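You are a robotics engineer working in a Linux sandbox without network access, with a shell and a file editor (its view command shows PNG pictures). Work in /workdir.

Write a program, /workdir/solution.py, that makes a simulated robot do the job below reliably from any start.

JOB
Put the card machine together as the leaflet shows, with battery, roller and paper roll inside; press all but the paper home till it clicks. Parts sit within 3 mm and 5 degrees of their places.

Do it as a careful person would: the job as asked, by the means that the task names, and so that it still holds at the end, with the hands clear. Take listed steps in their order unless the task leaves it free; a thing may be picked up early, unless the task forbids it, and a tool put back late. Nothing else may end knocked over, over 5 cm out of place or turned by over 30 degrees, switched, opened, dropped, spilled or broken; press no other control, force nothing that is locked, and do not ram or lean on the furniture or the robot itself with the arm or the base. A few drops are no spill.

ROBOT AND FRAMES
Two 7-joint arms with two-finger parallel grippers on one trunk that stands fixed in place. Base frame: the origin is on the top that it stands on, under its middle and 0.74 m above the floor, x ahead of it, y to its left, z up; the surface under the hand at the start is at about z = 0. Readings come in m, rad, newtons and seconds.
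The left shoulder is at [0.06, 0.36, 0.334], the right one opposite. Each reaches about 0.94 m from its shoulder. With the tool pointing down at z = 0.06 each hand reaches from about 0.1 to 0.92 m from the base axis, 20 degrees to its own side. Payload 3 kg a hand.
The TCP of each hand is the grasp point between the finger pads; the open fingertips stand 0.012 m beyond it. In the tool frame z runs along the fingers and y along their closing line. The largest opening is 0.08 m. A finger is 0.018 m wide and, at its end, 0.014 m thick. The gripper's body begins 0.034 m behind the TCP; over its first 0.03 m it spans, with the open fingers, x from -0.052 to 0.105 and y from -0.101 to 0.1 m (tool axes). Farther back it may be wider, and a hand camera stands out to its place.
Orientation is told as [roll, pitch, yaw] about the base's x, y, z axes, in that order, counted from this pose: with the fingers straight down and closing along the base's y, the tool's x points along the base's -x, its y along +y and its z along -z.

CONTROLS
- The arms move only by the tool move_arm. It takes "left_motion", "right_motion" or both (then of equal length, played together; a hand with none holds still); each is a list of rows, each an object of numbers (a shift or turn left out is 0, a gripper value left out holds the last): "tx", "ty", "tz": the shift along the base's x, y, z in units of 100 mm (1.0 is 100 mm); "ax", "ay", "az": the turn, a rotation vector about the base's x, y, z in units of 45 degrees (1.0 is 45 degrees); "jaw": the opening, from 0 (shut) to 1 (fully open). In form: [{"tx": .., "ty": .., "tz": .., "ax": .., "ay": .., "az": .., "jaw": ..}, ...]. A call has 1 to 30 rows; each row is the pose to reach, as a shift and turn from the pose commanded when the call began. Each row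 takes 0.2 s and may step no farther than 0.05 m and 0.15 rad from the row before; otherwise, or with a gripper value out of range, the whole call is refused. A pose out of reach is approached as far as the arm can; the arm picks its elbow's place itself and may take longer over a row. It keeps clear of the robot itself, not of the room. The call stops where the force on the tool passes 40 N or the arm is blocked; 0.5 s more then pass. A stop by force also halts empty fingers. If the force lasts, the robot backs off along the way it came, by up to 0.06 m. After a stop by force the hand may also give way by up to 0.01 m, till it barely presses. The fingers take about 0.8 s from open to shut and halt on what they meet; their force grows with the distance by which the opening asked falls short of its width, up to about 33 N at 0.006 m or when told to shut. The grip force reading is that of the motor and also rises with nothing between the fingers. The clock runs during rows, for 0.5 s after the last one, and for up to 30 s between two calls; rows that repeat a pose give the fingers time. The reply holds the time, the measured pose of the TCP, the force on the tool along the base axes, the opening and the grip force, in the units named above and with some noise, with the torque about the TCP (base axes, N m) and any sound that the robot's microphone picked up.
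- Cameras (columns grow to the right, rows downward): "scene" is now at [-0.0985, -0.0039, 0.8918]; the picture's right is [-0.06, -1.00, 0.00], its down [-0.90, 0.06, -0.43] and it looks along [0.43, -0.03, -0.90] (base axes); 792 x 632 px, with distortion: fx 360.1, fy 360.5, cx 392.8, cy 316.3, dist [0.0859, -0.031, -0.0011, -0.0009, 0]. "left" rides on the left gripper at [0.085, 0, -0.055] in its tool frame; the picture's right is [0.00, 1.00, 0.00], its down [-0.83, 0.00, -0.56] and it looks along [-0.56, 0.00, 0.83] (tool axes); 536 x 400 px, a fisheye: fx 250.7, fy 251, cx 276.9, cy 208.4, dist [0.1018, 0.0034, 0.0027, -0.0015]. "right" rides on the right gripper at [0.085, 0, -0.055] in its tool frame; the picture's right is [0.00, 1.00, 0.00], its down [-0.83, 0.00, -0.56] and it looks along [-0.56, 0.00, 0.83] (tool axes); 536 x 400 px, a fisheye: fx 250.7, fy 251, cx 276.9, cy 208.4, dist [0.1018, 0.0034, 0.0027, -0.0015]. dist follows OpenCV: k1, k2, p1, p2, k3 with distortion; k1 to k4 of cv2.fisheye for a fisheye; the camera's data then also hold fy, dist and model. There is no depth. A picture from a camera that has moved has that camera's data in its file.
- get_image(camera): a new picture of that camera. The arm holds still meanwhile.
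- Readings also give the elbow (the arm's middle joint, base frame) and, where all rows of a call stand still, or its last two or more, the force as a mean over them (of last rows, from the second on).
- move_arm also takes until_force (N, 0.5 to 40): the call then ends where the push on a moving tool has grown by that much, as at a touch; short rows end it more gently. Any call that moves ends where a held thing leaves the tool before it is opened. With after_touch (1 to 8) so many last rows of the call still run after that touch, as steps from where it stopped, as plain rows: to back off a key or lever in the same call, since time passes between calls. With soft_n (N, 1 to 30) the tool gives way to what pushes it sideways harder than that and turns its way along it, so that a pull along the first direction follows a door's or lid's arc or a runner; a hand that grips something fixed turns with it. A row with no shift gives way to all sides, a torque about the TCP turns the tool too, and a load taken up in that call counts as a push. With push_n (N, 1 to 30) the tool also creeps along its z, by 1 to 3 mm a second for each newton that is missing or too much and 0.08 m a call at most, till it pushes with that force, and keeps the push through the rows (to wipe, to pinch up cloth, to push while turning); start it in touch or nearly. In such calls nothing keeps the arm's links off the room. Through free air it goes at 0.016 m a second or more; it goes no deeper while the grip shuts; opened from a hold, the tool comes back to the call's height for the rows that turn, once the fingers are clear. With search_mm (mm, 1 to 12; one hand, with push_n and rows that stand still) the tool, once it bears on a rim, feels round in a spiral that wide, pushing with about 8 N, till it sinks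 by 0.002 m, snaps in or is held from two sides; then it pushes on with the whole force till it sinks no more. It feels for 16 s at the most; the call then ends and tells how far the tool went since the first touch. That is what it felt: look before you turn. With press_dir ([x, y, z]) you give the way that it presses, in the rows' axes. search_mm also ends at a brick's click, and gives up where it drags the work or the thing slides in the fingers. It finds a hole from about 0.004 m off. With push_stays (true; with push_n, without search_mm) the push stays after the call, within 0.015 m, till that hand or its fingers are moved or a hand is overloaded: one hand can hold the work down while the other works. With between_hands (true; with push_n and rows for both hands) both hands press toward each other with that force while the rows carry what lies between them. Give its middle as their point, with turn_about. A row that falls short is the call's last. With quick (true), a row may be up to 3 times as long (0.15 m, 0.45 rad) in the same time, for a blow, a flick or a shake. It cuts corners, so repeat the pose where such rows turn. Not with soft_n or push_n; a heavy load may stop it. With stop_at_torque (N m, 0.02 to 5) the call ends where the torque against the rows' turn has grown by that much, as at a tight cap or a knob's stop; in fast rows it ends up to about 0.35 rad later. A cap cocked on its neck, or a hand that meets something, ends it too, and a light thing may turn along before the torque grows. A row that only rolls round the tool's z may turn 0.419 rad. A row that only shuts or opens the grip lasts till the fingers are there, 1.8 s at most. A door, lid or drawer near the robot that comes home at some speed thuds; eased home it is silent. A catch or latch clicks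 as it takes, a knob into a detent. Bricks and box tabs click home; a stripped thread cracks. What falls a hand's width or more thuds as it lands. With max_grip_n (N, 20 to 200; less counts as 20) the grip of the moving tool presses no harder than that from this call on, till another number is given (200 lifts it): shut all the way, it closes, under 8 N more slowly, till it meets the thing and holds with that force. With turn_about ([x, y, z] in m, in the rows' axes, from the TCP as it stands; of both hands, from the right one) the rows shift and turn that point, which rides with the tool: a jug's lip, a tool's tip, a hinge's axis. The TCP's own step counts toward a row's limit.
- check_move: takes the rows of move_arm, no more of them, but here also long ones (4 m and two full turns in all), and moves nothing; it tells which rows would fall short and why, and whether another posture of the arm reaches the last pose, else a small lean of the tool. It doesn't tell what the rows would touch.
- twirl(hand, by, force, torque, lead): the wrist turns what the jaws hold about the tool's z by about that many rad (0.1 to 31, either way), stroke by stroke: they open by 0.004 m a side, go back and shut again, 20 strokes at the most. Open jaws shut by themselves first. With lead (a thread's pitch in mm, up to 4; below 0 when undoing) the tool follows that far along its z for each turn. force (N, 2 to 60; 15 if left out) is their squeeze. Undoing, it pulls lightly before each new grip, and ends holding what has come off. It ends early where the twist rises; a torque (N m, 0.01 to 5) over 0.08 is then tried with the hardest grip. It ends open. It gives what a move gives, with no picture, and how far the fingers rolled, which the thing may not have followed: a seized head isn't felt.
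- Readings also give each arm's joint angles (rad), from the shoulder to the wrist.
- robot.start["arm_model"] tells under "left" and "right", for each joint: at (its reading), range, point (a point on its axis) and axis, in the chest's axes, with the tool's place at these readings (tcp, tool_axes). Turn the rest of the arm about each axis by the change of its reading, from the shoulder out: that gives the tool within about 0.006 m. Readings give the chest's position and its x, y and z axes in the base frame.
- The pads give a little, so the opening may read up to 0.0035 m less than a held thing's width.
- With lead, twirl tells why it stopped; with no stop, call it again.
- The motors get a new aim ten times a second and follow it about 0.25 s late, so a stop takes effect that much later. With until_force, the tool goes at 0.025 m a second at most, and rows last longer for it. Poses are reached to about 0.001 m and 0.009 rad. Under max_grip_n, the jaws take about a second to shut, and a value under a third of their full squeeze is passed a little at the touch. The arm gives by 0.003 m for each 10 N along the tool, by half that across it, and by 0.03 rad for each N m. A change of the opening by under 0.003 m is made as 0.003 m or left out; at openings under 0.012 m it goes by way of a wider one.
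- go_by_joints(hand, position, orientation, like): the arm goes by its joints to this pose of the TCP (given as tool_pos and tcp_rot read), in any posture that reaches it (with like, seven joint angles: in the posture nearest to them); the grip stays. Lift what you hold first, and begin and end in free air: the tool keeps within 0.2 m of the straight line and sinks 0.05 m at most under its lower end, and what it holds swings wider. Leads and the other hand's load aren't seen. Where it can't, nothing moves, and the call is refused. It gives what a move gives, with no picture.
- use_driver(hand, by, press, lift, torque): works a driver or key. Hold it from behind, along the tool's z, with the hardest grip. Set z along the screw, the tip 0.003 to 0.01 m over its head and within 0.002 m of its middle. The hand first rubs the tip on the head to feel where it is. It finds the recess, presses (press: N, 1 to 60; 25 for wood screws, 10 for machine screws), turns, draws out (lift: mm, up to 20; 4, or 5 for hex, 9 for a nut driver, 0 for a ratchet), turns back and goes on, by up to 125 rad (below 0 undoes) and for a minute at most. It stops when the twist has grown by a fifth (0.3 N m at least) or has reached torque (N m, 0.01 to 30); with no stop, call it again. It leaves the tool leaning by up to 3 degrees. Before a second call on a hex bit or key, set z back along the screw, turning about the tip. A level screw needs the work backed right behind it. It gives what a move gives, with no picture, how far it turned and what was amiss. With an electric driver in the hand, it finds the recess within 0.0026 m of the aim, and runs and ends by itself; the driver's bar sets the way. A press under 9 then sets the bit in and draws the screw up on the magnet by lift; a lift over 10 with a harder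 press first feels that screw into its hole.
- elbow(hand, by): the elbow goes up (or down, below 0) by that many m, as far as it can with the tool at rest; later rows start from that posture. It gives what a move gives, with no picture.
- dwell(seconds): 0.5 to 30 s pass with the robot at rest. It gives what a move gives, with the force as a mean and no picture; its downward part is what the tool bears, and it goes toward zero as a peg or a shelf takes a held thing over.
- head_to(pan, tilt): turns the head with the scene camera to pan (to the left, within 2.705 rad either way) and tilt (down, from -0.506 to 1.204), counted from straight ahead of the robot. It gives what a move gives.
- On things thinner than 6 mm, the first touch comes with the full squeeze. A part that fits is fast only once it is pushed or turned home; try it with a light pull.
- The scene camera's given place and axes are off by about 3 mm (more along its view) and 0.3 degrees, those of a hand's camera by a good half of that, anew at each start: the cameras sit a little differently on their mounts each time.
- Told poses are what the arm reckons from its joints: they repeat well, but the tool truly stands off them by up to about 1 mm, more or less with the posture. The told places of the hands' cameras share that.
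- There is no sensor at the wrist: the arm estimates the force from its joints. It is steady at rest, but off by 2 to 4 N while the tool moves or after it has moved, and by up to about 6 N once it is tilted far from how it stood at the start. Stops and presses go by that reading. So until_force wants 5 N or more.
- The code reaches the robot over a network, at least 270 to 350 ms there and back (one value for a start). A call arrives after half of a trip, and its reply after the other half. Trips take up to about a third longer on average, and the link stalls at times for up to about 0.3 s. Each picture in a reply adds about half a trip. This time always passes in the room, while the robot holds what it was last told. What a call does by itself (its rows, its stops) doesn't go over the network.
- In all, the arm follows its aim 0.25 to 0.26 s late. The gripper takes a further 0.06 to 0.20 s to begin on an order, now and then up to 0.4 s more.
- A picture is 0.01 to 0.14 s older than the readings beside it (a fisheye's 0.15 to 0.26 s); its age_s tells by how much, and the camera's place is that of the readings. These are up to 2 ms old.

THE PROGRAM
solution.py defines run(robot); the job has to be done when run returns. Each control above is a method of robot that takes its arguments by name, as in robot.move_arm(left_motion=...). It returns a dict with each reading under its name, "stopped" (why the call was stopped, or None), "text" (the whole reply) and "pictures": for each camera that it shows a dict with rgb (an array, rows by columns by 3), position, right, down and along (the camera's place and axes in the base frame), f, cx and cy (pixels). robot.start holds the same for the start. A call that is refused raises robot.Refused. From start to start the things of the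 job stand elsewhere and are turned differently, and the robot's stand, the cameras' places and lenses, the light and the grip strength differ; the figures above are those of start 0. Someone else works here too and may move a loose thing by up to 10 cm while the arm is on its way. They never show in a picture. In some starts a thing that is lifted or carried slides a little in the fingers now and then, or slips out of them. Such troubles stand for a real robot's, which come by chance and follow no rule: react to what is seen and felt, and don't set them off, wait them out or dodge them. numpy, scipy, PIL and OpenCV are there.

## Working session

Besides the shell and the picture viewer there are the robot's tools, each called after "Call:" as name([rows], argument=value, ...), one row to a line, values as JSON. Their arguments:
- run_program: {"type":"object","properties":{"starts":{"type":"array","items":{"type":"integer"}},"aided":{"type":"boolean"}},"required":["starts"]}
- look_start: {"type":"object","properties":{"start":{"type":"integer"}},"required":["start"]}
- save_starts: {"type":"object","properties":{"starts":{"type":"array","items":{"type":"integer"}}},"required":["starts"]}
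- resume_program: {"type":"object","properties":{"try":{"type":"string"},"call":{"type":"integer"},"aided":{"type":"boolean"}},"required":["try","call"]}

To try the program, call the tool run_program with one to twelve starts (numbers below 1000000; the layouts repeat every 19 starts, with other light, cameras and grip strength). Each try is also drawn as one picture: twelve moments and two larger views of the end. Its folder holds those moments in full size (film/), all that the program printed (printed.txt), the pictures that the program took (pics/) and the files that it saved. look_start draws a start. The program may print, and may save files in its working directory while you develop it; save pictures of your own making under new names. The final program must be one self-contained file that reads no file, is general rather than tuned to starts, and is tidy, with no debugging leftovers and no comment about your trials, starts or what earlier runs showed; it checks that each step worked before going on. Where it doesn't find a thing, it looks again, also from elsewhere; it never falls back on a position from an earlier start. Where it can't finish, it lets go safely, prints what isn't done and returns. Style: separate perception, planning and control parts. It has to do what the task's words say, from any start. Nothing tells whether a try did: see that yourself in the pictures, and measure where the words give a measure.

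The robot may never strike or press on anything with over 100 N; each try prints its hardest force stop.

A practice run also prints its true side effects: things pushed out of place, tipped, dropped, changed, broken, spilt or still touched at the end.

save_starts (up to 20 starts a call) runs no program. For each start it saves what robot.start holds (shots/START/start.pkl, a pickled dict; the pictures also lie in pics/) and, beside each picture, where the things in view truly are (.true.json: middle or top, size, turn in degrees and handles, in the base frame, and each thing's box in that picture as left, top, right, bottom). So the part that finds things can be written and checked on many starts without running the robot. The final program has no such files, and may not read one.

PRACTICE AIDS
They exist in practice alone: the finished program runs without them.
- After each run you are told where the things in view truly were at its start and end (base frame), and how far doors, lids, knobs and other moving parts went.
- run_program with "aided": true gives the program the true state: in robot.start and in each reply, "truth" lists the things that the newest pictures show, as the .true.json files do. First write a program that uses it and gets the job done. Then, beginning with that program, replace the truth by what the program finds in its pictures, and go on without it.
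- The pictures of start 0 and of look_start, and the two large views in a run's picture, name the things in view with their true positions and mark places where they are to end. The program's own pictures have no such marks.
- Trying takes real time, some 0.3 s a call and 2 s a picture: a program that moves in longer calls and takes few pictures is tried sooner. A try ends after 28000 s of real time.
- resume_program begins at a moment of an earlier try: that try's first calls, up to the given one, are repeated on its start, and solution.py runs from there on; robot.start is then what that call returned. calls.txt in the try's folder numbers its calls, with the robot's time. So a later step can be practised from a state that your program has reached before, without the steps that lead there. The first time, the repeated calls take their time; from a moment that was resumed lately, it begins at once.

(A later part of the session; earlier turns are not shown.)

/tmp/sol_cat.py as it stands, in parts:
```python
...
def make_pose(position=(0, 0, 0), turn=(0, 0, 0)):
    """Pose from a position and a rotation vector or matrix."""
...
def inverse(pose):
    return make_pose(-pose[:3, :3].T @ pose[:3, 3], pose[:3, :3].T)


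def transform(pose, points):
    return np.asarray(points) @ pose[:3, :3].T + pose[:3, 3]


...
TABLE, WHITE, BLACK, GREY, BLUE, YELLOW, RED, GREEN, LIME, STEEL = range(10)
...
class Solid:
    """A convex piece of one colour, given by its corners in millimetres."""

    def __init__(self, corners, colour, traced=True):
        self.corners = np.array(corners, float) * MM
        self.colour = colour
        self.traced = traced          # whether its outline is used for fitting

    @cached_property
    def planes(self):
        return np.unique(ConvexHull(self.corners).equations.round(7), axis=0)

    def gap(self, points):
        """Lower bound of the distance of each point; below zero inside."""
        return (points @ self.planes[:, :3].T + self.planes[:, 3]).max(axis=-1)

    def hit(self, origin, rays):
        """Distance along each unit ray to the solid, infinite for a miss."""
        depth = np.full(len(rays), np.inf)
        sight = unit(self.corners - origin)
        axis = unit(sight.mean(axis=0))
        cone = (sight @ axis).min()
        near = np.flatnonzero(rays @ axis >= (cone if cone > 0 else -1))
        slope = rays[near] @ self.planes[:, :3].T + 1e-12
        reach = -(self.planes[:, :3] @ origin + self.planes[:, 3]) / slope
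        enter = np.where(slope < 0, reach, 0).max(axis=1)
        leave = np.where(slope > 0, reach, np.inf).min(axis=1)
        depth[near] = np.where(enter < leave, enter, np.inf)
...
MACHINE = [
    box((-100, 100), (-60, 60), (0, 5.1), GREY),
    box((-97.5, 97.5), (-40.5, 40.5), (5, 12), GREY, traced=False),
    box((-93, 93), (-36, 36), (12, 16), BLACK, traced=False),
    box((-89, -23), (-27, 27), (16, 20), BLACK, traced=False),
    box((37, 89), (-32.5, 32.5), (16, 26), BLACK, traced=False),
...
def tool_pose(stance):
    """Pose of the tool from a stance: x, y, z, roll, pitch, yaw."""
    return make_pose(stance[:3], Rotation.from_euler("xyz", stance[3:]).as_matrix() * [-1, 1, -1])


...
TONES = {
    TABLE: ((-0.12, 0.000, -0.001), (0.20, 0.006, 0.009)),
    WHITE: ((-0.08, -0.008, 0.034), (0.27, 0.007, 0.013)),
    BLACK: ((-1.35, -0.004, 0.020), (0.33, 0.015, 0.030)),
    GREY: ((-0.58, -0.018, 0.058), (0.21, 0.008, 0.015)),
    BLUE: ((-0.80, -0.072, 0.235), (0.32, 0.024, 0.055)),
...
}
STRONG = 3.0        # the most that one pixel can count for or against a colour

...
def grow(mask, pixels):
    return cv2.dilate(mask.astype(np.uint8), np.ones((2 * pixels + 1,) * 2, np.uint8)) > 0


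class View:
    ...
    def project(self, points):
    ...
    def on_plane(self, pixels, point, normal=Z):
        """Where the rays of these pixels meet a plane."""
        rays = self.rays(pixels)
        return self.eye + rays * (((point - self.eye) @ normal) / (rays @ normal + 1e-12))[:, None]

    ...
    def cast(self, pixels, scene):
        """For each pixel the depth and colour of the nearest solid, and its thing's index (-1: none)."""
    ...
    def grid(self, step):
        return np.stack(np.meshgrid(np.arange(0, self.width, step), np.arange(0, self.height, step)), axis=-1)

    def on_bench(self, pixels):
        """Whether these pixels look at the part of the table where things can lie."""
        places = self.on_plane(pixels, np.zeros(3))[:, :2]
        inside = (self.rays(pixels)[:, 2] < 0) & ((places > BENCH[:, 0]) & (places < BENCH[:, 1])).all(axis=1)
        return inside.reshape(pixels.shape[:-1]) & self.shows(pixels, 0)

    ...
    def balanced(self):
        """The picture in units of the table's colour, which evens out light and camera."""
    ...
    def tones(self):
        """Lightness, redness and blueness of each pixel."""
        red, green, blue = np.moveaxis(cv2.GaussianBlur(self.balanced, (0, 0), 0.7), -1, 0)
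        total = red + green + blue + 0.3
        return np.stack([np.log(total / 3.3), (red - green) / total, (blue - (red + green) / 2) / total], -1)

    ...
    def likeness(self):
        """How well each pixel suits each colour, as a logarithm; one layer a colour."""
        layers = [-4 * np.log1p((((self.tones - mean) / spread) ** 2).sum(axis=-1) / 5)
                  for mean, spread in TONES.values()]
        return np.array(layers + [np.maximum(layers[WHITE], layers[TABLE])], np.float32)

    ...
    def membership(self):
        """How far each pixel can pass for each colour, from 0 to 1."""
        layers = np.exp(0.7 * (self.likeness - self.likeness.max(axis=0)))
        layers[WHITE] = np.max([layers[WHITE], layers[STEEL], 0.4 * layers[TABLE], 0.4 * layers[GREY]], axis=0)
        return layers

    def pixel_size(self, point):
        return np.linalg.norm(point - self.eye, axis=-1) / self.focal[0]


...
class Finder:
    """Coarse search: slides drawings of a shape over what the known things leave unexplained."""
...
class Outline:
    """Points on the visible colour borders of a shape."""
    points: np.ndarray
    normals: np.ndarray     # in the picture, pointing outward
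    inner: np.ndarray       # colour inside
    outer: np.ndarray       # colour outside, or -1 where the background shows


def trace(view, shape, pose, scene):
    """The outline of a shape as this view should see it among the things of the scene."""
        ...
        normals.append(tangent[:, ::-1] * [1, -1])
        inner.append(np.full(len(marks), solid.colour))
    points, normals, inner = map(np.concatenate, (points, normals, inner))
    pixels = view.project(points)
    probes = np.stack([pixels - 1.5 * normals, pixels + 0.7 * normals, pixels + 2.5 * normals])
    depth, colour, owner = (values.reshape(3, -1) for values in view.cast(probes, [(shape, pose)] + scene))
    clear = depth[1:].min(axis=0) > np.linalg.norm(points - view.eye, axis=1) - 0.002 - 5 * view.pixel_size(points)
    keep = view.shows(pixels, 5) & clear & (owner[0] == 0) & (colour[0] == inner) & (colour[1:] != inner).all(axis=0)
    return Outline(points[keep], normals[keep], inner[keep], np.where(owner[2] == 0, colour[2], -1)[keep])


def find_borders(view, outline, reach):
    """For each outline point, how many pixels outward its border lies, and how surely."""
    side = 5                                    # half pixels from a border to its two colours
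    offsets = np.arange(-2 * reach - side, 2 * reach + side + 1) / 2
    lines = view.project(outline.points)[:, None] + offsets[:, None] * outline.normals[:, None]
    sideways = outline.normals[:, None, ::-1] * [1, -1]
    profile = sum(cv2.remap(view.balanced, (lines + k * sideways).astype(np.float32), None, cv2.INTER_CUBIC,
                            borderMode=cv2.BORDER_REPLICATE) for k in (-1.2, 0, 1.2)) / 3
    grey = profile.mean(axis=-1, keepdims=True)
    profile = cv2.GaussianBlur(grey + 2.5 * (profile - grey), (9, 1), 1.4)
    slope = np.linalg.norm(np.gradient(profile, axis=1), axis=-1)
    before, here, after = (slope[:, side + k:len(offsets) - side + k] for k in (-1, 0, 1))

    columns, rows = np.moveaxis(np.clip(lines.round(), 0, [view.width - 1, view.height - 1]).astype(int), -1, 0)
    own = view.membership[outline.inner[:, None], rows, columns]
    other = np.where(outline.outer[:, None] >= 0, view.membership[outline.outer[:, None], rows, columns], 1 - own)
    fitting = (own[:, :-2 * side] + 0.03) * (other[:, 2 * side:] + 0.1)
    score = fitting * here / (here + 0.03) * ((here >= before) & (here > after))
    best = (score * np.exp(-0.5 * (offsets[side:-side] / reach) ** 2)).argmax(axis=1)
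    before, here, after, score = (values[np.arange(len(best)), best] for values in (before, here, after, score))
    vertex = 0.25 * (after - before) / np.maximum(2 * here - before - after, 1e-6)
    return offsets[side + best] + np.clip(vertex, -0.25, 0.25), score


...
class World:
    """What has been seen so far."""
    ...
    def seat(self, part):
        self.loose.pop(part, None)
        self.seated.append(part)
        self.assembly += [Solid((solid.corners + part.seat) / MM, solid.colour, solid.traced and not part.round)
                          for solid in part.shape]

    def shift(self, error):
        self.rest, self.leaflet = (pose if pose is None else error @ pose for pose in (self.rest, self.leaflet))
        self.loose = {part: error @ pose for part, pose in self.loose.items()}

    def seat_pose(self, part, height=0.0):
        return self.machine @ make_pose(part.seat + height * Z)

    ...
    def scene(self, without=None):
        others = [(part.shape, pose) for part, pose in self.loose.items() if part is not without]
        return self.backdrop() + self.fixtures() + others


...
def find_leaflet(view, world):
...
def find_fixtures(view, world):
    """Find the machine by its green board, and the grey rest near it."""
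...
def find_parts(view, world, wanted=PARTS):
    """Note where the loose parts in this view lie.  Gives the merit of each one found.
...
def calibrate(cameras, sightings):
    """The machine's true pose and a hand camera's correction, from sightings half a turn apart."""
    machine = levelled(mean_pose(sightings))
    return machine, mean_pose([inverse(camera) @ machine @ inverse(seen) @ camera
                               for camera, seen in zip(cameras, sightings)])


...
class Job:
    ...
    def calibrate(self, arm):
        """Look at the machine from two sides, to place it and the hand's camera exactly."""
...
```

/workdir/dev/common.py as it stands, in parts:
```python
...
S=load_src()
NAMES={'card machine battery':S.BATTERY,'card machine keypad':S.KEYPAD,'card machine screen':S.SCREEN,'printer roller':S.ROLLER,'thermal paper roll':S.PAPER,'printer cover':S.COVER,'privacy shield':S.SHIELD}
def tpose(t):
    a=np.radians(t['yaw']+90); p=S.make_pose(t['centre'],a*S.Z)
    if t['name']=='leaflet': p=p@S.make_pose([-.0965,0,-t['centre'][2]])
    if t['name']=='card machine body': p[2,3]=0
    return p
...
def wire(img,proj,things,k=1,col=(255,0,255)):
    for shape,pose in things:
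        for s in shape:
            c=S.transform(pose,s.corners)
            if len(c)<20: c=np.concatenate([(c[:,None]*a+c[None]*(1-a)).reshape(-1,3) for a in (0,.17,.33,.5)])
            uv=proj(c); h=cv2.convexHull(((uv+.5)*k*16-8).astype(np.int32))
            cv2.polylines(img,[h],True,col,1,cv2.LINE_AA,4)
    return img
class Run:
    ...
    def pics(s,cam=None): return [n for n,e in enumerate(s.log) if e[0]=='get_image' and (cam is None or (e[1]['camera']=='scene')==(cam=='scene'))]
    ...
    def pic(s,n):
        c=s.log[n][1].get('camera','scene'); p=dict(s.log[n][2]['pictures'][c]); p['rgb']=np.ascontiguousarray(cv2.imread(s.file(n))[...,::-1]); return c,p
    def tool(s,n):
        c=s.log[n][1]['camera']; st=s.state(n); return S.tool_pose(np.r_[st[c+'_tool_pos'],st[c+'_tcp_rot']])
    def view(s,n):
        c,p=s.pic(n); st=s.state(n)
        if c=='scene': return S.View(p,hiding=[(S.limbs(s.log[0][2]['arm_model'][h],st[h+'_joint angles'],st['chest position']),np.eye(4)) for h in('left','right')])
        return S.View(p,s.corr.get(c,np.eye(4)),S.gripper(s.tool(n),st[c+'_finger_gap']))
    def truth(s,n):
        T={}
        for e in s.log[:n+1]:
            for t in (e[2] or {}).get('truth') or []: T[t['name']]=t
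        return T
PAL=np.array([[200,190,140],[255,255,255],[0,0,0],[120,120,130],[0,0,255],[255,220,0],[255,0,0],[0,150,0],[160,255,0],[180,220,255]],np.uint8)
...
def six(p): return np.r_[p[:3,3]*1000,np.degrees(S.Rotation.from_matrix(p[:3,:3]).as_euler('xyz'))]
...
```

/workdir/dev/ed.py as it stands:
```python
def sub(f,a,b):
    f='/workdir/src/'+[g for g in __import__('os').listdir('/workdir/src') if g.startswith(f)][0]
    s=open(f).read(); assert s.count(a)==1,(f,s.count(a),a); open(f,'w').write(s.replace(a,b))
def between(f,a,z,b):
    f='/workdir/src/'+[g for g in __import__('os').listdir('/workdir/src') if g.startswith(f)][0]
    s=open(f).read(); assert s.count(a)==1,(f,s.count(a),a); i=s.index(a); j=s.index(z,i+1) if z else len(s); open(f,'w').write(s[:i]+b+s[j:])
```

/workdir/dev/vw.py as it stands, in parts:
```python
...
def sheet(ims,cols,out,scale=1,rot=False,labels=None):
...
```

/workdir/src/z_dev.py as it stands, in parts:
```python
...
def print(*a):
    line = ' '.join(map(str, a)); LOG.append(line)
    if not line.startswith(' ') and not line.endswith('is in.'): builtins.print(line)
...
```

```bash
cd /workdir/dev && cat > show.py <<'E'
from common import *
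# show.py [t] RUN n n RUN n ...
ims=[]; lab=[]; full='t' in sys.argv; small='s' in sys.argv
for a in sys.argv[1:]:
    if a in 'ts': continue
    if a[0]=='0' and len(a)>1: R=Run(a); continue
    n=int(a); v=R.view(n); ims+=[R.pic(n)[1]['rgb']]; lab+=[n]
    if full: ims+=[PAL[v.likeness[:10].argmax(0)]]; lab+=['']
    if not v.fisheye: ims[-1-full:]=[cv2.resize(i[190:430,230:552],(536,400),interpolation=cv2.INTER_CUBIC) for i in ims[-1-full:]]
vw.sheet(ims,4 if full or small else 3,'../v/a.png',scale=.6 if full or small else .8,labels=lab)
E
python show.py t 007_start7 97 007_start2 209 007_start3 259 255
```

```text
(no output)
```

View /workdir/v/a.png

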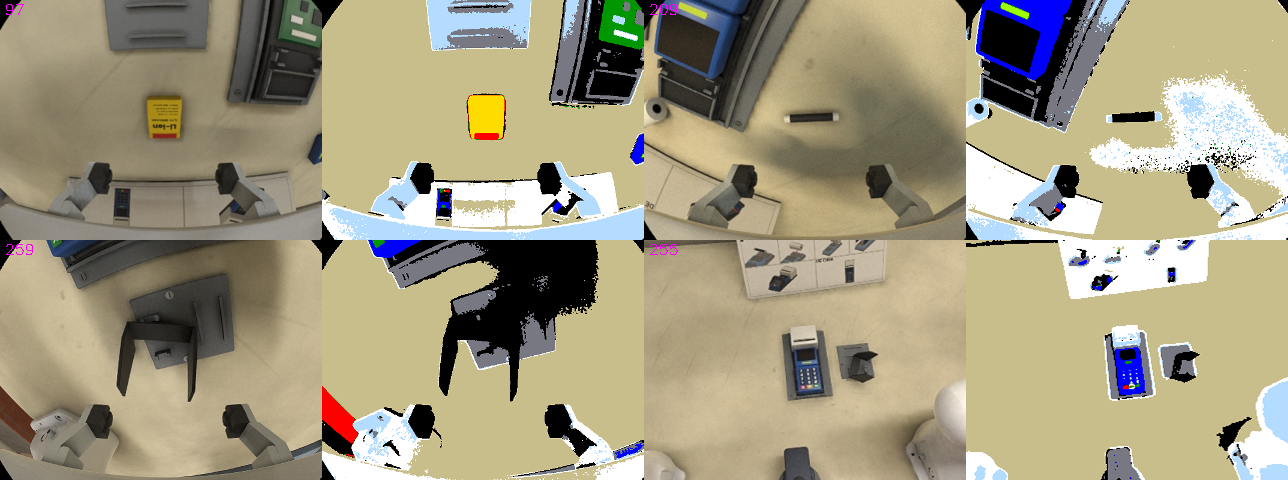

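```bash
cd /workdir/dev && cat >> common.py <<'E'
def world_at(R,n,loose=True):
    T=R.truth(n); w=S.World()
    if not hasattr(R,'w0'):
        R.w0=S.World(); v=R.view(0); S.find_leaflet(v,R.w0); S.find_fixtures(v,R.w0)
        L=[l for l in open(R.dir+'/dev.txt') if l.startswith('  calib')][-1]
        m=np.array(L.split('[')[1].split(']')[0].split(),float); m=S.make_pose(m[:3]/1e3,np.radians(m[3:]))
        R.w0.shift(S.make_pose(m[:3,3]-R.w0.machine[:3,3])); R.w0.machine=m
    w.machine,w.rest,w.leaflet=R.w0.machine,R.w0.rest,R.w0.leaflet
    for nm,p in NAMES.items():
        if nm not in T: continue
        if np.linalg.norm(w.seat_pose(p)[:3,3]-T[nm]['centre'])<.009: w.seat(p)
        elif loose: w.loose[p]=tpose(T[nm])
    return w
E
python - <<'E'
from common import *
old=S.fit
def fit(*a,**k):
    m=old(*a,**k); nm=[p.name for p in S.PARTS if p.shape is a[1]]; print('   fit',nm,six(a[2])[[0,1,5]].round(),'->',six(m.pose)[[0,1,5]].round(),round(m.merit,2),m.votes); return m
ob=S.Finder.best
def best(s,shape,*a,**k):
    m=ob(s,shape,*a,**k); print(' rough',[p.name for p in S.PARTS if p.shape is shape],six(m.pose)[[0,1,5]].round(),round(m.merit,2)); return m
for r,n,p in (('007_start7',97,S.BATTERY),('007_start2',209,S.ROLLER)):
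    S.fit=old; S.Finder.best=ob
    R=Run(r); w=world_at(R,n); S.fit=fit; S.Finder.best=best
    print({k.name:v for k,v in S.find_parts(R.view(n),w,[p]).items()})
E
```

```text
 rough ['printer cover'] [434. 155.  75.] -0.06
 rough ['battery'] [441. -79.   0.] 0.96
   fit ['battery'] [441. -79.   0.] -> [441. -79.  -0.] 0.82 74
   fit ['battery'] [441. -79. 180.] -> [442. -79. 180.] 0.81 83
   fit ['battery'] [442. -79.  -0.] -> [441. -79.  -0.] 0.82 74
 rough ['privacy shield'] [351.  17.  60.] -0.21
 rough ['paper roll'] [373. 122.  90.] 0.0
 rough ['roller'] [395.  32.  75.] -0.13
 rough ['roller'] [ 307. -106.   30.] 0.0
{'battery': np.float64(0.7763829438882361)}
 rough ['printer cover'] [ 315.  287. -135.] 0.72
   fit ['printer cover'] [ 315.  287. -135.] -> [ 314.  289. -136.] 0.25 -99
   fit ['printer cover'] [314. 289.  44.] -> [314. 289.  44.] 0.31 -89
   fit ['printer cover'] [ 314.  289. -136.] -> [ 314.  289. -136.] 0.25 -99
 rough ['printer cover'] [471.   5.  75.] 0.16
   fit ['printer cover'] [471.   5.  75.] -> [471.  10.  74.] 0.63 11
   fit ['printer cover'] [ 471.   10. -106.] -> [ 471.   11. -106.] 0.71 17
   fit ['printer cover'] [471.  11.  74.] -> [471.  11.  74.] 0.66 13
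 rough ['printer cover'] [ 389.  233. -165.] 0.12
   fit ['printer cover'] [ 389.  233. -165.] -> [ 388.  234. -167.] 0.39 -45
   fit ['printer cover'] [388. 234.  13.] -> [388. 234.  13.] 0.5 1
   fit ['printer cover'] [ 388.  234. -167.] -> [ 388.  234. -167.] 0.44 -22
 rough ['privacy shield'] [327. 291. 135.] 0.35
   fit ['privacy shield'] [327. 291. 135.] -> [327. 292. 133.] 0.49 -5
   fit ['privacy shield'] [327. 292. -47.] -> [328. 292. -47.] 0.51 3
   fit ['privacy shield'] [328. 292. 133.] -> [328. 292. 133.] 0.56 23
 rough ['privacy shield'] [418.  20. -45.] 0.0
 rough ['privacy shield'] [ 405.  268. -150.] 0.06
 rough ['paper roll'] [302. 268.  30.] 0.71
   fit ['paper roll'] [302. 268.  30.] -> [302. 266.  30.] 0.11 -95
   fit ['paper roll'] [ 302.  266. -150.] -> [ 303.  266. -150.] 0.12 -91
   fit ['paper roll'] [303. 266.  30.] -> [303. 266.  30.] 0.13 -89
 rough ['paper roll'] [409. 230.  15.] 0.52
   fit ['paper roll'] [409. 230.  15.] -> [408. 232.  15.] 0.44 -12
   fit ['paper roll'] [ 408.  232. -165.] -> [ 408.  232. -165.] 0.45 -10
   fit ['paper roll'] [408. 232.  15.] -> [408. 232.  15.] 0.45 -10
 rough ['roller'] [295. 315. 135.] 0.29
   fit ['roller'] [295. 315. 135.] -> [296. 316. 135.] 0.45 -7
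   fit ['roller'] [296. 316. -45.] -> [296. 316. -45.] 0.43 -9
{}
```

```bash
cd /workdir/dev && cat > t_tones.py <<'E'
from common import *
import re,collections
D=collections.defaultdict(list); N=[]
for r in ['006','007_start0','007_start2','007_start3','007_start7','007_start8','007_start18']:
    R=Run(r)
    for l in open(R.dir+'/dev.txt'):
        m=re.match(r'  #(\d+) found',l)
        if not m or int(m[1])==0: continue
        n=int(m[1])
        if R.log[n][1]['camera']=='scene' or (r=='007_start2' and n>210) or (r=='007_start3' and n>245): continue
        v=R.view(n); w=world_at(R,n); px=v.grid(3); sc=w.scene()+v.hiding
        d,c,o=(a.reshape(px.shape[:2]) for a in v.cast(px,sc)); ok=v.on_bench(px)&(np.linalg.norm(v.on_plane(px,np.zeros(3))-v.eye,axis=1)<1.7*v.eye[2]).reshape(px.shape[:2])
        ok&=~S.grow((o>=len(w.scene()))|(o==0),5)
        for k in range(9):
            for nm,mask in (('fix',o<=2),('part',o>2)):
                mk=~S.grow(~((c==k)&mask),1)&ok
                if mk.sum()>10: D[k,nm].append(v.tones[::3,::3][mk])
for k in sorted(D):
    a=np.vstack(D[k]); print(k,len(D[k]),*[(np.percentile(a[:,i],[.5,5,25,50,75,95,99.5])*(100,1000,1000)[i]).round().astype(int).tolist() for i in range(3)])
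v=Run('007_start3').view(259)
for nm,(x,y) in dict(shield=(270,150),wall=(207,200),wall2=(320,220),rest=(340,110),rest2=(250,110),table=(400,60),table2=(420,100)).items(): print(nm,v.tones[y-2:y+3,x-2:x+3].mean((0,1))*[100,1000,1000])
E
python t_tones.py
```

```text
(0, 'fix') 63 [-69, -43, -20, -8, 0, 7, 12] [-17, -6, -1, 0, 2, 7, 11] [-25, -16, -8, -2, 2, 10, 27]
(1, 'fix') 4 [-57, -41, -20, -8, 11, 20, 23] [-19, -14, -11, -9, -7, 1, 4] [2, 6, 27, 36, 43, 49, 66]
(1, 'part') 25 [-64, -41, -18, -5, 5, 13, 27] [-18, -14, -12, -9, -6, 1, 7] [-13, 6, 28, 38, 45, 51, 59]
(2, 'fix') 32 [-194, -169, -134, -113, -88, -50, 11] [-47, -20, -14, -9, -3, 11, 19] [-47, -5, 29, 42, 53, 67, 125]
(2, 'part') 39 [-219, -192, -147, -135, -118, -38, 25] [-37, -19, -9, -2, 6, 15, 24] [-67, -35, -3, 15, 33, 56, 132]
(3, 'fix') 45 [-135, -105, -71, -54, -38, -26, -20] [-27, -23, -20, -18, -16, -11, -3] [12, 44, 57, 62, 68, 74, 79]
(4, 'fix') 15 [-187, -151, -94, -77, -61, -40, -18] [-114, -108, -96, -84, -72, -48, -3] [33, 181, 248, 274, 302, 329, 353]
(4, 'part') 19 [-133, -117, -99, -81, -63, -45, -26] [-110, -98, -87, -76, -60, -39, -24] [104, 155, 219, 260, 286, 311, 339]
(5, 'fix') 6 [-131, -80, -51, -43, -34, -10, 18] [-9, 17, 50, 55, 60, 64, 67] [-330, -320, -294, -270, -244, -62, 27]
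(5, 'part') 12 [-122, -87, -57, -37, -28, -21, -18] [18, 33, 47, 51, 55, 64, 73] [-366, -343, -320, -298, -271, -222, -113]
(6, 'fix') 6 [-77, -74, -64, -52, -11, 14, 18] [-10, 7, 63, 213, 302, 336, 344] [-171, -166, -142, -90, 2, 37, 47]
(6, 'part') 7 [-118, -112, -78, -69, -63, -16, 7] [-11, 23, 272, 364, 386, 393, 402] [-219, -209, -201, -191, -115, 38, 60]
(7, 'fix') 12 [-160, -145, -86, -69, -41, 0, 30] [-226, -203, -174, -113, -62, -7, 1] [-38, -18, 2, 13, 29, 51, 63]
(7, 'part') 2 [-107, -88, -59, -41, -22, -13, -1] [-215, -169, -113, -76, -60, -42, -32] [-30, -18, 17, 32, 42, 55, 68]
(8, 'fix') 2 [-42, -41, -40, -40, -11, -7, -7] [-75, -75, -74, -71, -63, -53, -49] [-287, -286, -283, -280, -227, 131, 199]
(8, 'part') 1 [-60, -59, -55, -48, -42, -37, -35] [-73, -72, -69, -68, -66, -61, -59] [-297, -295, -292, -289, -287, -272, -271]
shield [-122.53   -5.08   37.68]
wall [-113.04    3.63   -9.56]
wall2 [-112.73   -2.15    5.54]
rest [-96.67 -13.26  35.58]
rest2 [-84.24 -16.64  49.22]
table [-56.5    9.25 -28.64]
table2 [-51.73   8.12 -24.76]
```

```bash
cd /workdir/dev && cat > t_slope.py <<'E'
from common import *
import re,collections
def slopes(view,pix,nrm):
    off=np.arange(-10,11)/2; lines=pix[:,None]+off[:,None]*nrm[:,None]; sw=nrm[:,None,::-1]*[1,-1]
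    pr=sum(cv2.remap(view.balanced,(lines+k*sw).astype(np.float32),None,cv2.INTER_CUBIC,borderMode=cv2.BORDER_REPLICATE) for k in(-1.2,0,1.2))/3
    g=pr.mean(-1,keepdims=True); pr=cv2.GaussianBlur(g+2.5*(pr-g),(9,1),1.4); sl=np.linalg.norm(np.gradient(pr,axis=1),axis=-1)
    return sl[:,8:13].max(1),g[:,10,0]
D=collections.defaultdict(list)
for r in ['006','007_start0','007_start2','007_start3','007_start7','007_start8','007_start18']:
    R=Run(r); NZ=collections.defaultdict(list)
    for l in open(R.dir+'/dev.txt'):
        m=re.match(r'  #(\d+) found',l)
        if not m or int(m[1])==0: continue
        n=int(m[1]); cam=R.log[n][1]['camera']
        if (r=='007_start2' and n>210) or (r=='007_start3' and n>245): continue
        if cam=='scene' and NZ[cam]: continue
        v=R.view(n); w=world_at(R,n); px=v.grid(8); sc=w.scene()+v.hiding
        o=v.cast(px,sc)[2].reshape(px.shape[:2]); ok=v.on_bench(px)&~S.grow(o>=0,2)
        if ok.any(): s,g=slopes(v,px[ok].astype(float),np.tile([1.,0],(ok.sum(),1))); NZ[cam].append(s)
        for p,pose in w.loose.items():
            if cam=='scene' or np.linalg.norm(pose[:3,3]-v.eye)<1.4*v.eye[2]:
                f=S.fit([v],p.shape,pose,w.scene(p),S.ON_TABLE,(3,2)); o=S.trace(v,p.shape,f.pose,w.scene(p)+v.hiding)
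                if len(o.points): D[p.name,cam=='scene'].append(slopes(v,v.project(o.points),o.normals)[0])
    print(r,{c:(np.percentile(np.concatenate(a),[50,90,99])*1000).round(1).tolist() for c,a in NZ.items()})
for k in sorted(D): print(k,(np.percentile(np.concatenate(D[k]),[2,5,10,25,50,75])*1000).round())
E
python t_slope.py
```

```text
006 {'scene': [7.3, 11.0, 15.3], 'right': [4.4, 7.2, 12.9], 'left': [5.2, 8.4, 14.1]}
007_start0 {'scene': [7.3, 11.2, 21.4], 'right': [6.0, 9.3, 13.8], 'left': [5.5, 8.4, 12.4]}
007_start2 {'scene': [3.9, 6.6, 11.0], 'right': [10.7, 16.5, 23.1], 'left': [8.4, 13.0, 18.5]}
007_start3 {'scene': [6.4, 12.8, 116.4], 'left': [6.6, 10.7, 37.0], 'right': [4.6, 7.7, 39.0]}
007_start7 {'scene': [6.0, 9.3, 15.4], 'right': [5.6, 8.7, 12.2], 'left': [4.0, 6.6, 12.2]}
007_start8 {'scene': [6.7, 10.2, 14.2], 'left': [5.3, 8.5, 13.9], 'right': [4.5, 7.7, 12.2]}
007_start18 {'scene': [5.5, 8.6, 15.4], 'right': [9.1, 14.0, 20.0], 'left': [9.7, 14.8, 20.9]}
('battery', False) [ 65.  87. 106. 132. 170. 197.]
('battery', True) [107. 127. 143. 167. 188. 211.]
('keypad', False) [ 38.  48.  59.  80. 109. 142.]
('keypad', True) [ 46.  68. 102. 137. 172. 198.]
('paper roll', False) [ 17.  26.  36.  61.  95. 139.]
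('paper roll', True) [ 21.  32.  45.  75. 118. 151.]
('printer cover', False) [ 16.  22.  29.  46.  90. 152.]
('printer cover', True) [ 26.  30.  37.  53.  81. 113.]
('privacy shield', False) [ 13.  21.  39.  80. 115. 152.]
('privacy shield', True) [ 62.  89. 109. 140. 171. 207.]
('roller', False) [ 21.  32.  50.  80. 120. 172.]
('roller', True) [ 34.  43.  62. 105. 207. 266.]
('screen', False) [ 45.  62.  84. 116. 154. 184.]
('screen', True) [101. 136. 149. 167. 188. 214.]
```

```bash
cd /workdir/dev && python - <<'E'
from ed import *
sub('b','''STRONG = 3.0 ''','''SHADE = ((-0.45, -0.002, -0.005), (0.15, 0.012, 0.020))        # the table in a shadow
STRONG = 3.0 ''')
sub('b','''        layers = [-4 * np.log1p((((self.tones - mean) / spread) ** 2).sum(axis=-1) / 5)
                  for mean, spread in TONES.values()]
''','''        *layers, shade = (-4 * np.log1p((((self.tones - mean) / spread) ** 2).sum(axis=-1) / 5)
                          for mean, spread in [*TONES.values(), SHADE])
        layers[TABLE] = np.maximum(layers[TABLE], shade)
''')
sub('b','''    def pixel_size(self''','''    @cached_property
    def vivid(self):
        """The picture with its colours made stronger, for finding borders."""
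        grey = self.balanced.mean(axis=-1, keepdims=True)
        return grey + 2.5 * (self.balanced - grey)

    @cached_property
    def grain(self):
        """The step from one pixel to the next that mere noise makes."""
        return np.median(np.linalg.norm(np.diff(cv2.GaussianBlur(self.vivid, (0, 0), 0.9), axis=1), axis=-1))

    def pixel_size(self''')
sub('b','''cv2.remap(view.balanced, (lines''','''cv2.remap(view.vivid, (lines''')
sub('b','''    grey = profile.mean(axis=-1, keepdims=True)
    profile = cv2.GaussianBlur(grey + 2.5 * (profile - grey), (9, 1), 1.4)
    slope = np.linalg.norm(np.gradient(profile, axis=1), axis=-1)
''','''    slope = np.linalg.norm(np.gradient(cv2.GaussianBlur(profile, (9, 1), 1.4), axis=1), axis=-1)
''')
sub('b','''    score = fitting * here / (here + 0.03) * ((here >= before) & (here > after))
''','''    strength = np.maximum(here - 1.2 * view.grain, 0)
    score = fitting * strength / (strength + 0.03) * ((here >= before) & (here > after))
''')
E
python - <<'E'
from common import *
ims=[]
for r,n in (('007_start2',39),('007_start2',41),('007_start2',43),('007_start3',92),('007_start3',97),('007_start2',96)):
    R=Run(r); v=R.view(n); w=world_at(R,n); print(round(v.grain*1000,1))
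    c=v.project(S.transform(w.machine,[-.1 if v.eye[0]<.32 else .1,0,0])).astype(int); k=5
    im=cv2.resize((np.clip(v.balanced,0,1)**.7*255).astype(np.uint8),None,fx=k,fy=k,interpolation=cv2.INTER_CUBIC); im2=wire(im.copy(),v.project,[(S.MACHINE[:1],w.machine)],k)
    im[:,c[0]*k:]=im2[:,c[0]*k:]
    ims.append(im[(c[1]-12)*k:(c[1]+22)*k,(c[0]-125)*k:(c[0]+125)*k])
cv2.imwrite('../v/a.png',np.vstack(ims)[...,::-1])
E
```

```text
14.3
14.0
13.9
6.1
6.2
11.3
```

View /workdir/v/a.png

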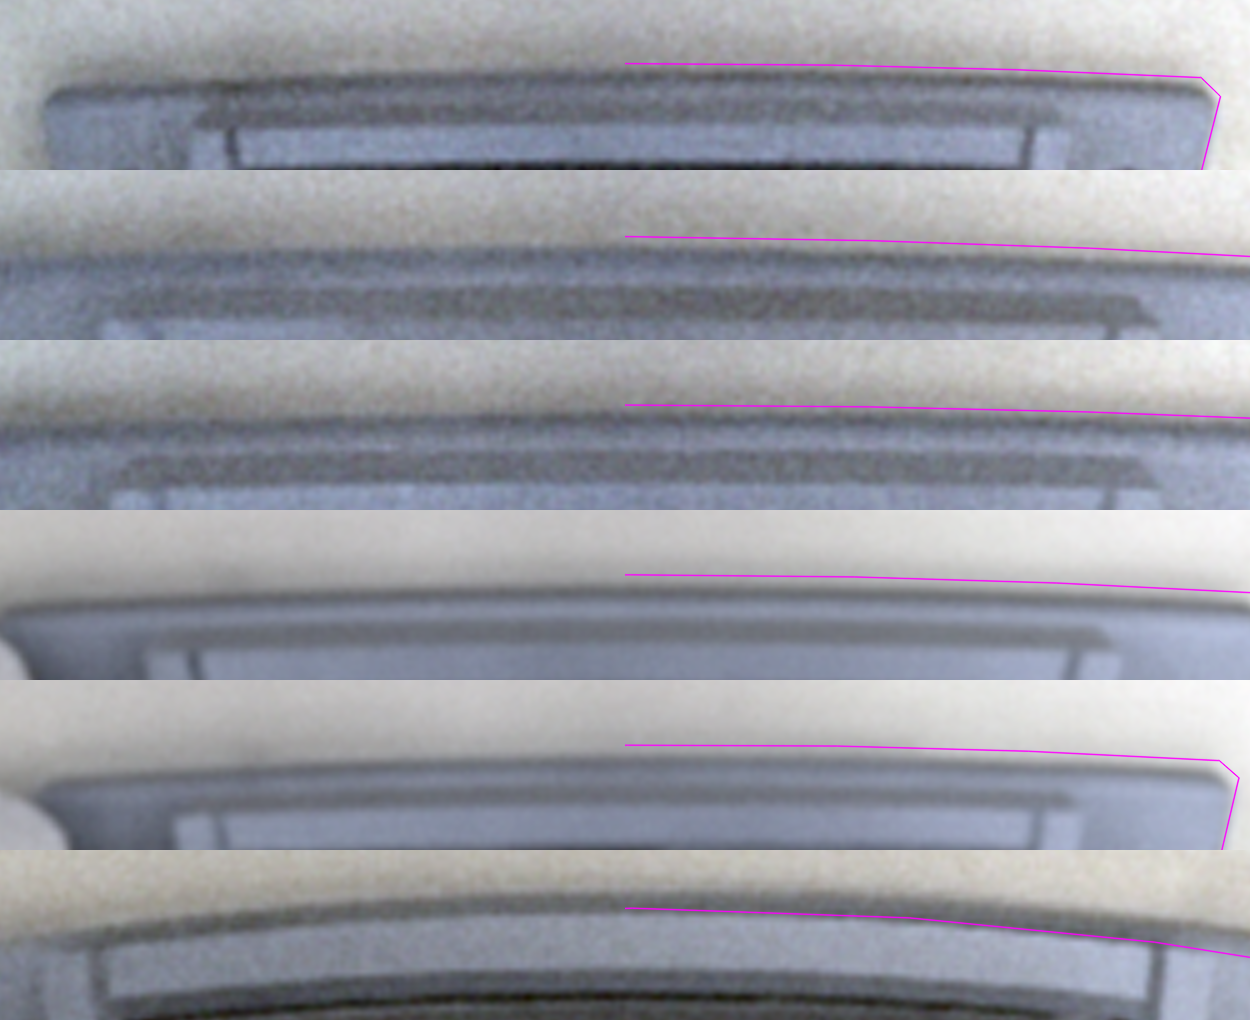

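```bash
cd /workdir/dev && python - <<'E'
from ed import *
sub('b','''    other = np.where(outline.outer[:, None] >= 0, view.membership[outline.outer[:, None], rows, columns], 1 - own)
''','''    other = np.maximum(view.membership[outline.outer[:, None], rows, columns], 0.4 * (1 - own))
''')
sub('b','''    outer: np.ndarray       # colour outside, or -1 where the background shows''','''    outer: np.ndarray       # colour outside''')
sub('b','''np.where(owner[2] == 0, colour[2], -1)[keep])''','''colour[2][keep])''')
sub('b','''0.4 * layers[GREY]], axis=0)
''','''0.4 * layers[GREY]], axis=0)
        layers[[GREY, BLUE]] = np.maximum(layers[[GREY, BLUE]], 0.4 * layers[BLACK])
''')
E
cat > t_seat.py <<'E'
from common import *
import re,collections
def plate(b,t,g=0,h=5.1): return S.Solid([(i*(100+g-k),j*(60+g-k),z) for k,z in((b,0),(0,b),(0,h-t),(t,h)) for i in(-1,1) for j in(-1,1)],S.GREY)
V=[(0,0,0),(1,0,0),(1,1,0),(.6,.6,0)] if len(sys.argv)>1 else [None]
D=collections.defaultdict(list)
for r in ['006','007_start0','007_start2','007_start3','007_start7','007_start8','007_start18']:
    R=Run(r); part=None; cnt=0; ms={}; cs={}
    w0=world_at(R,0); R.corr={}
    hp=R.pics('hand')[:4]; hv=[R.view(n) for n in hp]
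    for var in V:
        if var: S.MACHINE[0]=plate(*var)
        for i,h in enumerate(('left','right')):
            seen=[S.fit([v],S.MACHINE,S.fit([v],S.MACHINE,w0.machine,[],S.FIRST_SIGHT,(14,8,4,2)).pose,[],S.FIRST_SIGHT,(2,2)).pose for v in hv[2*i:2*i+2]]
            ms[var,h],cs[var,h]=S.calibrate([v.pose for v in hv[2*i:2*i+2]],seen)
    for l in open(R.dir+'/dev.txt'):
        m=re.match(r'  #(\d+) grasp (.*?) (left|right)',l)
        if m: part=[p for p in S.PARTS if p.name==m[2]][0]; cnt=0
        m=re.match(r'  #(\d+) hold \[(.*)\] (.*)',l)
        if m: n=int(m[1]); hd=np.array(m[2].split(),float); cnt+=1
        if l.startswith('      rel') and cnt==3 and not(r=='007_start2' and n>102):
            cnt+=1; v=R.view(n); p0=v.pose; h=R.log[n][1]['camera']
            pose=R.tool(n)@S.tool_pose(np.zeros(6))@S.make_pose(hd[:3]/1e3,S.Rotation.from_euler('xyz',hd[3:],degrees=True).as_matrix()); out=[]
            for var in V:
                if var: S.MACHINE[0]=plate(*var)
                w=world_at(R,n); v.pose=p0@cs[var,h]; v.eye=v.pose[:3,3]
                f=S.fit([v],w.assembly,ms[var,h],[(part.shape,pose)]+[(o.shape,p) for o,p in w.loose.items() if o is not part],S.IN_NEST)
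                out.append(np.r_[six(S.inverse(ms[var,h]@S.make_pose(part.seat))@f.pose@S.make_pose(part.seat))[:3],f.merit])
            D[part.name[:6],int(R.tool(n)[0,0]>0)].append(out)
for k in sorted(D):
    a=np.array(D[k]); print(k,len(a),*[f'{a[:,i].mean(0).round(1).tolist()}±{a[:,i,:2].std(0).round(1).tolist()}' for i in range(len(V))])
a=np.vstack(list(D.values())); print(np.sqrt((a**2).mean(0)),a[...,3].min(0))
E
time python t_seat.py v
```

```text
('batter', 0) 3 [0.9, 0.2, 0.1, 0.8]±[0.1, 0.2] [0.4, 0.2, 0.1, 0.8]±[0.1, 0.2] [0.2, 0.2, 0.2, 0.8]±[0.1, 0.1] [0.5, 0.2, 0.2, 0.8]±[0.1, 0.2]
('batter', 1) 5 [0.0, -0.3, 0.0, 0.9]±[0.3, 0.2] [0.0, -0.3, 0.0, 0.9]±[0.3, 0.2] [-0.2, -0.3, 0.2, 0.9]±[0.2, 0.2] [-0.0, -0.3, 0.1, 0.9]±[0.2, 0.2]
('keypad', 0) 3 [0.6, 0.0, -0.1, 1.0]±[0.4, 0.2] [0.3, 0.0, -0.1, 1.0]±[0.3, 0.2] [0.1, 0.0, -0.0, 1.0]±[0.3, 0.2] [0.3, 0.0, -0.1, 1.0]±[0.3, 0.3]
('keypad', 1) 4 [0.5, -0.3, -0.1, 0.9]±[0.3, 0.3] [0.5, -0.3, -0.1, 0.9]±[0.3, 0.3] [0.2, -0.3, 0.1, 0.9]±[0.3, 0.3] [0.3, -0.3, -0.0, 0.9]±[0.3, 0.3]
('paper ', 0) 3 [-0.0, 0.1, 0.2, 1.0]±[0.1, 0.2] [-0.0, 0.1, 0.2, 1.0]±[0.1, 0.2] [0.1, 0.1, -0.2, 0.9]±[0.1, 0.2] [0.0, 0.1, 0.0, 1.0]±[0.1, 0.2]
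('paper ', 1) 3 [0.3, -0.0, -0.2, 0.9]±[0.2, 0.1] [0.5, -0.0, -0.1, 0.9]±[0.2, 0.1] [1.0, 0.0, -0.3, 0.9]±[0.4, 0.1] [0.8, 0.0, -0.2, 0.9]±[0.3, 0.1]
('printe', 0) 4 [0.0, 0.4, -0.0, 1.0]±[0.5, 0.2] [0.0, 0.4, -0.0, 1.0]±[0.5, 0.2] [0.1, 0.4, -0.4, 1.0]±[0.6, 0.2] [0.1, 0.4, -0.2, 1.0]±[0.6, 0.2]
('printe', 1) 3 [0.7, 0.1, -0.1, 0.8]±[0.1, 0.1] [0.9, 0.1, -0.1, 0.8]±[0.1, 0.1] [0.3, 0.1, 0.1, 0.7]±[0.7, 0.1] [0.8, 0.1, 0.0, 0.8]±[0.1, 0.1]
('privac', 0) 1 [0.2, 0.2, 0.2, 0.9]±[0.0, 0.0] [0.0, 0.2, 0.3, 0.9]±[0.0, 0.0] [0.3, 0.2, -0.5, 0.9]±[0.0, 0.0] [0.2, 0.2, -0.2, 0.9]±[0.0, 0.0]
('privac', 1) 4 [0.6, -0.3, -0.1, 0.9]±[0.3, 0.3] [0.6, -0.3, -0.1, 0.9]±[0.3, 0.3] [0.2, -0.2, -0.8, 0.8]±[0.3, 0.3] [0.4, -0.2, -0.5, 0.9]±[0.3, 0.3]
('roller', 0) 5 [-0.0, 0.2, 0.2, 1.0]±[0.3, 0.1] [-0.0, 0.2, 0.2, 1.0]±[0.3, 0.1] [0.2, 0.2, -0.6, 0.9]±[0.4, 0.1] [0.1, 0.2, -0.2, 1.0]±[0.4, 0.1]
('roller', 1) 1 [0.8, -0.2, 0.0, 0.9]±[0.0, 0.0] [0.7, -0.2, 0.0, 0.9]±[0.0, 0.0] [1.5, -0.3, -0.0, 0.9]±[0.0, 0.0] [1.1, -0.2, -0.0, 0.9]±[0.0, 0.0]
('screen', 0) 3 [0.3, 0.3, -0.1, 1.0]±[0.1, 0.2] [0.3, 0.3, -0.1, 1.0]±[0.1, 0.2] [0.5, 0.4, -0.8, 0.9]±[0.1, 0.2] [0.4, 0.3, -0.5, 0.9]±[0.1, 0.2]
('screen', 1) 4 [1.1, -0.1, 0.1, 0.8]±[0.3, 0.1] [1.1, -0.1, 0.1, 0.8]±[0.3, 0.1] [0.9, -0.1, 0.0, 0.8]±[0.3, 0.1] [1.1, -0.1, 0.0, 0.8]±[0.2, 0.1]
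[[0.61 0.3  0.24 0.91]
 [0.58 0.3  0.25 0.91]
 [0.59 0.31 0.46 0.88]
 [0.58 0.3  0.31 0.91]] [0.67 0.66 0.58 0.69]
real	1m8.167s
user	1m36.050s
sys	0m3.365s
```

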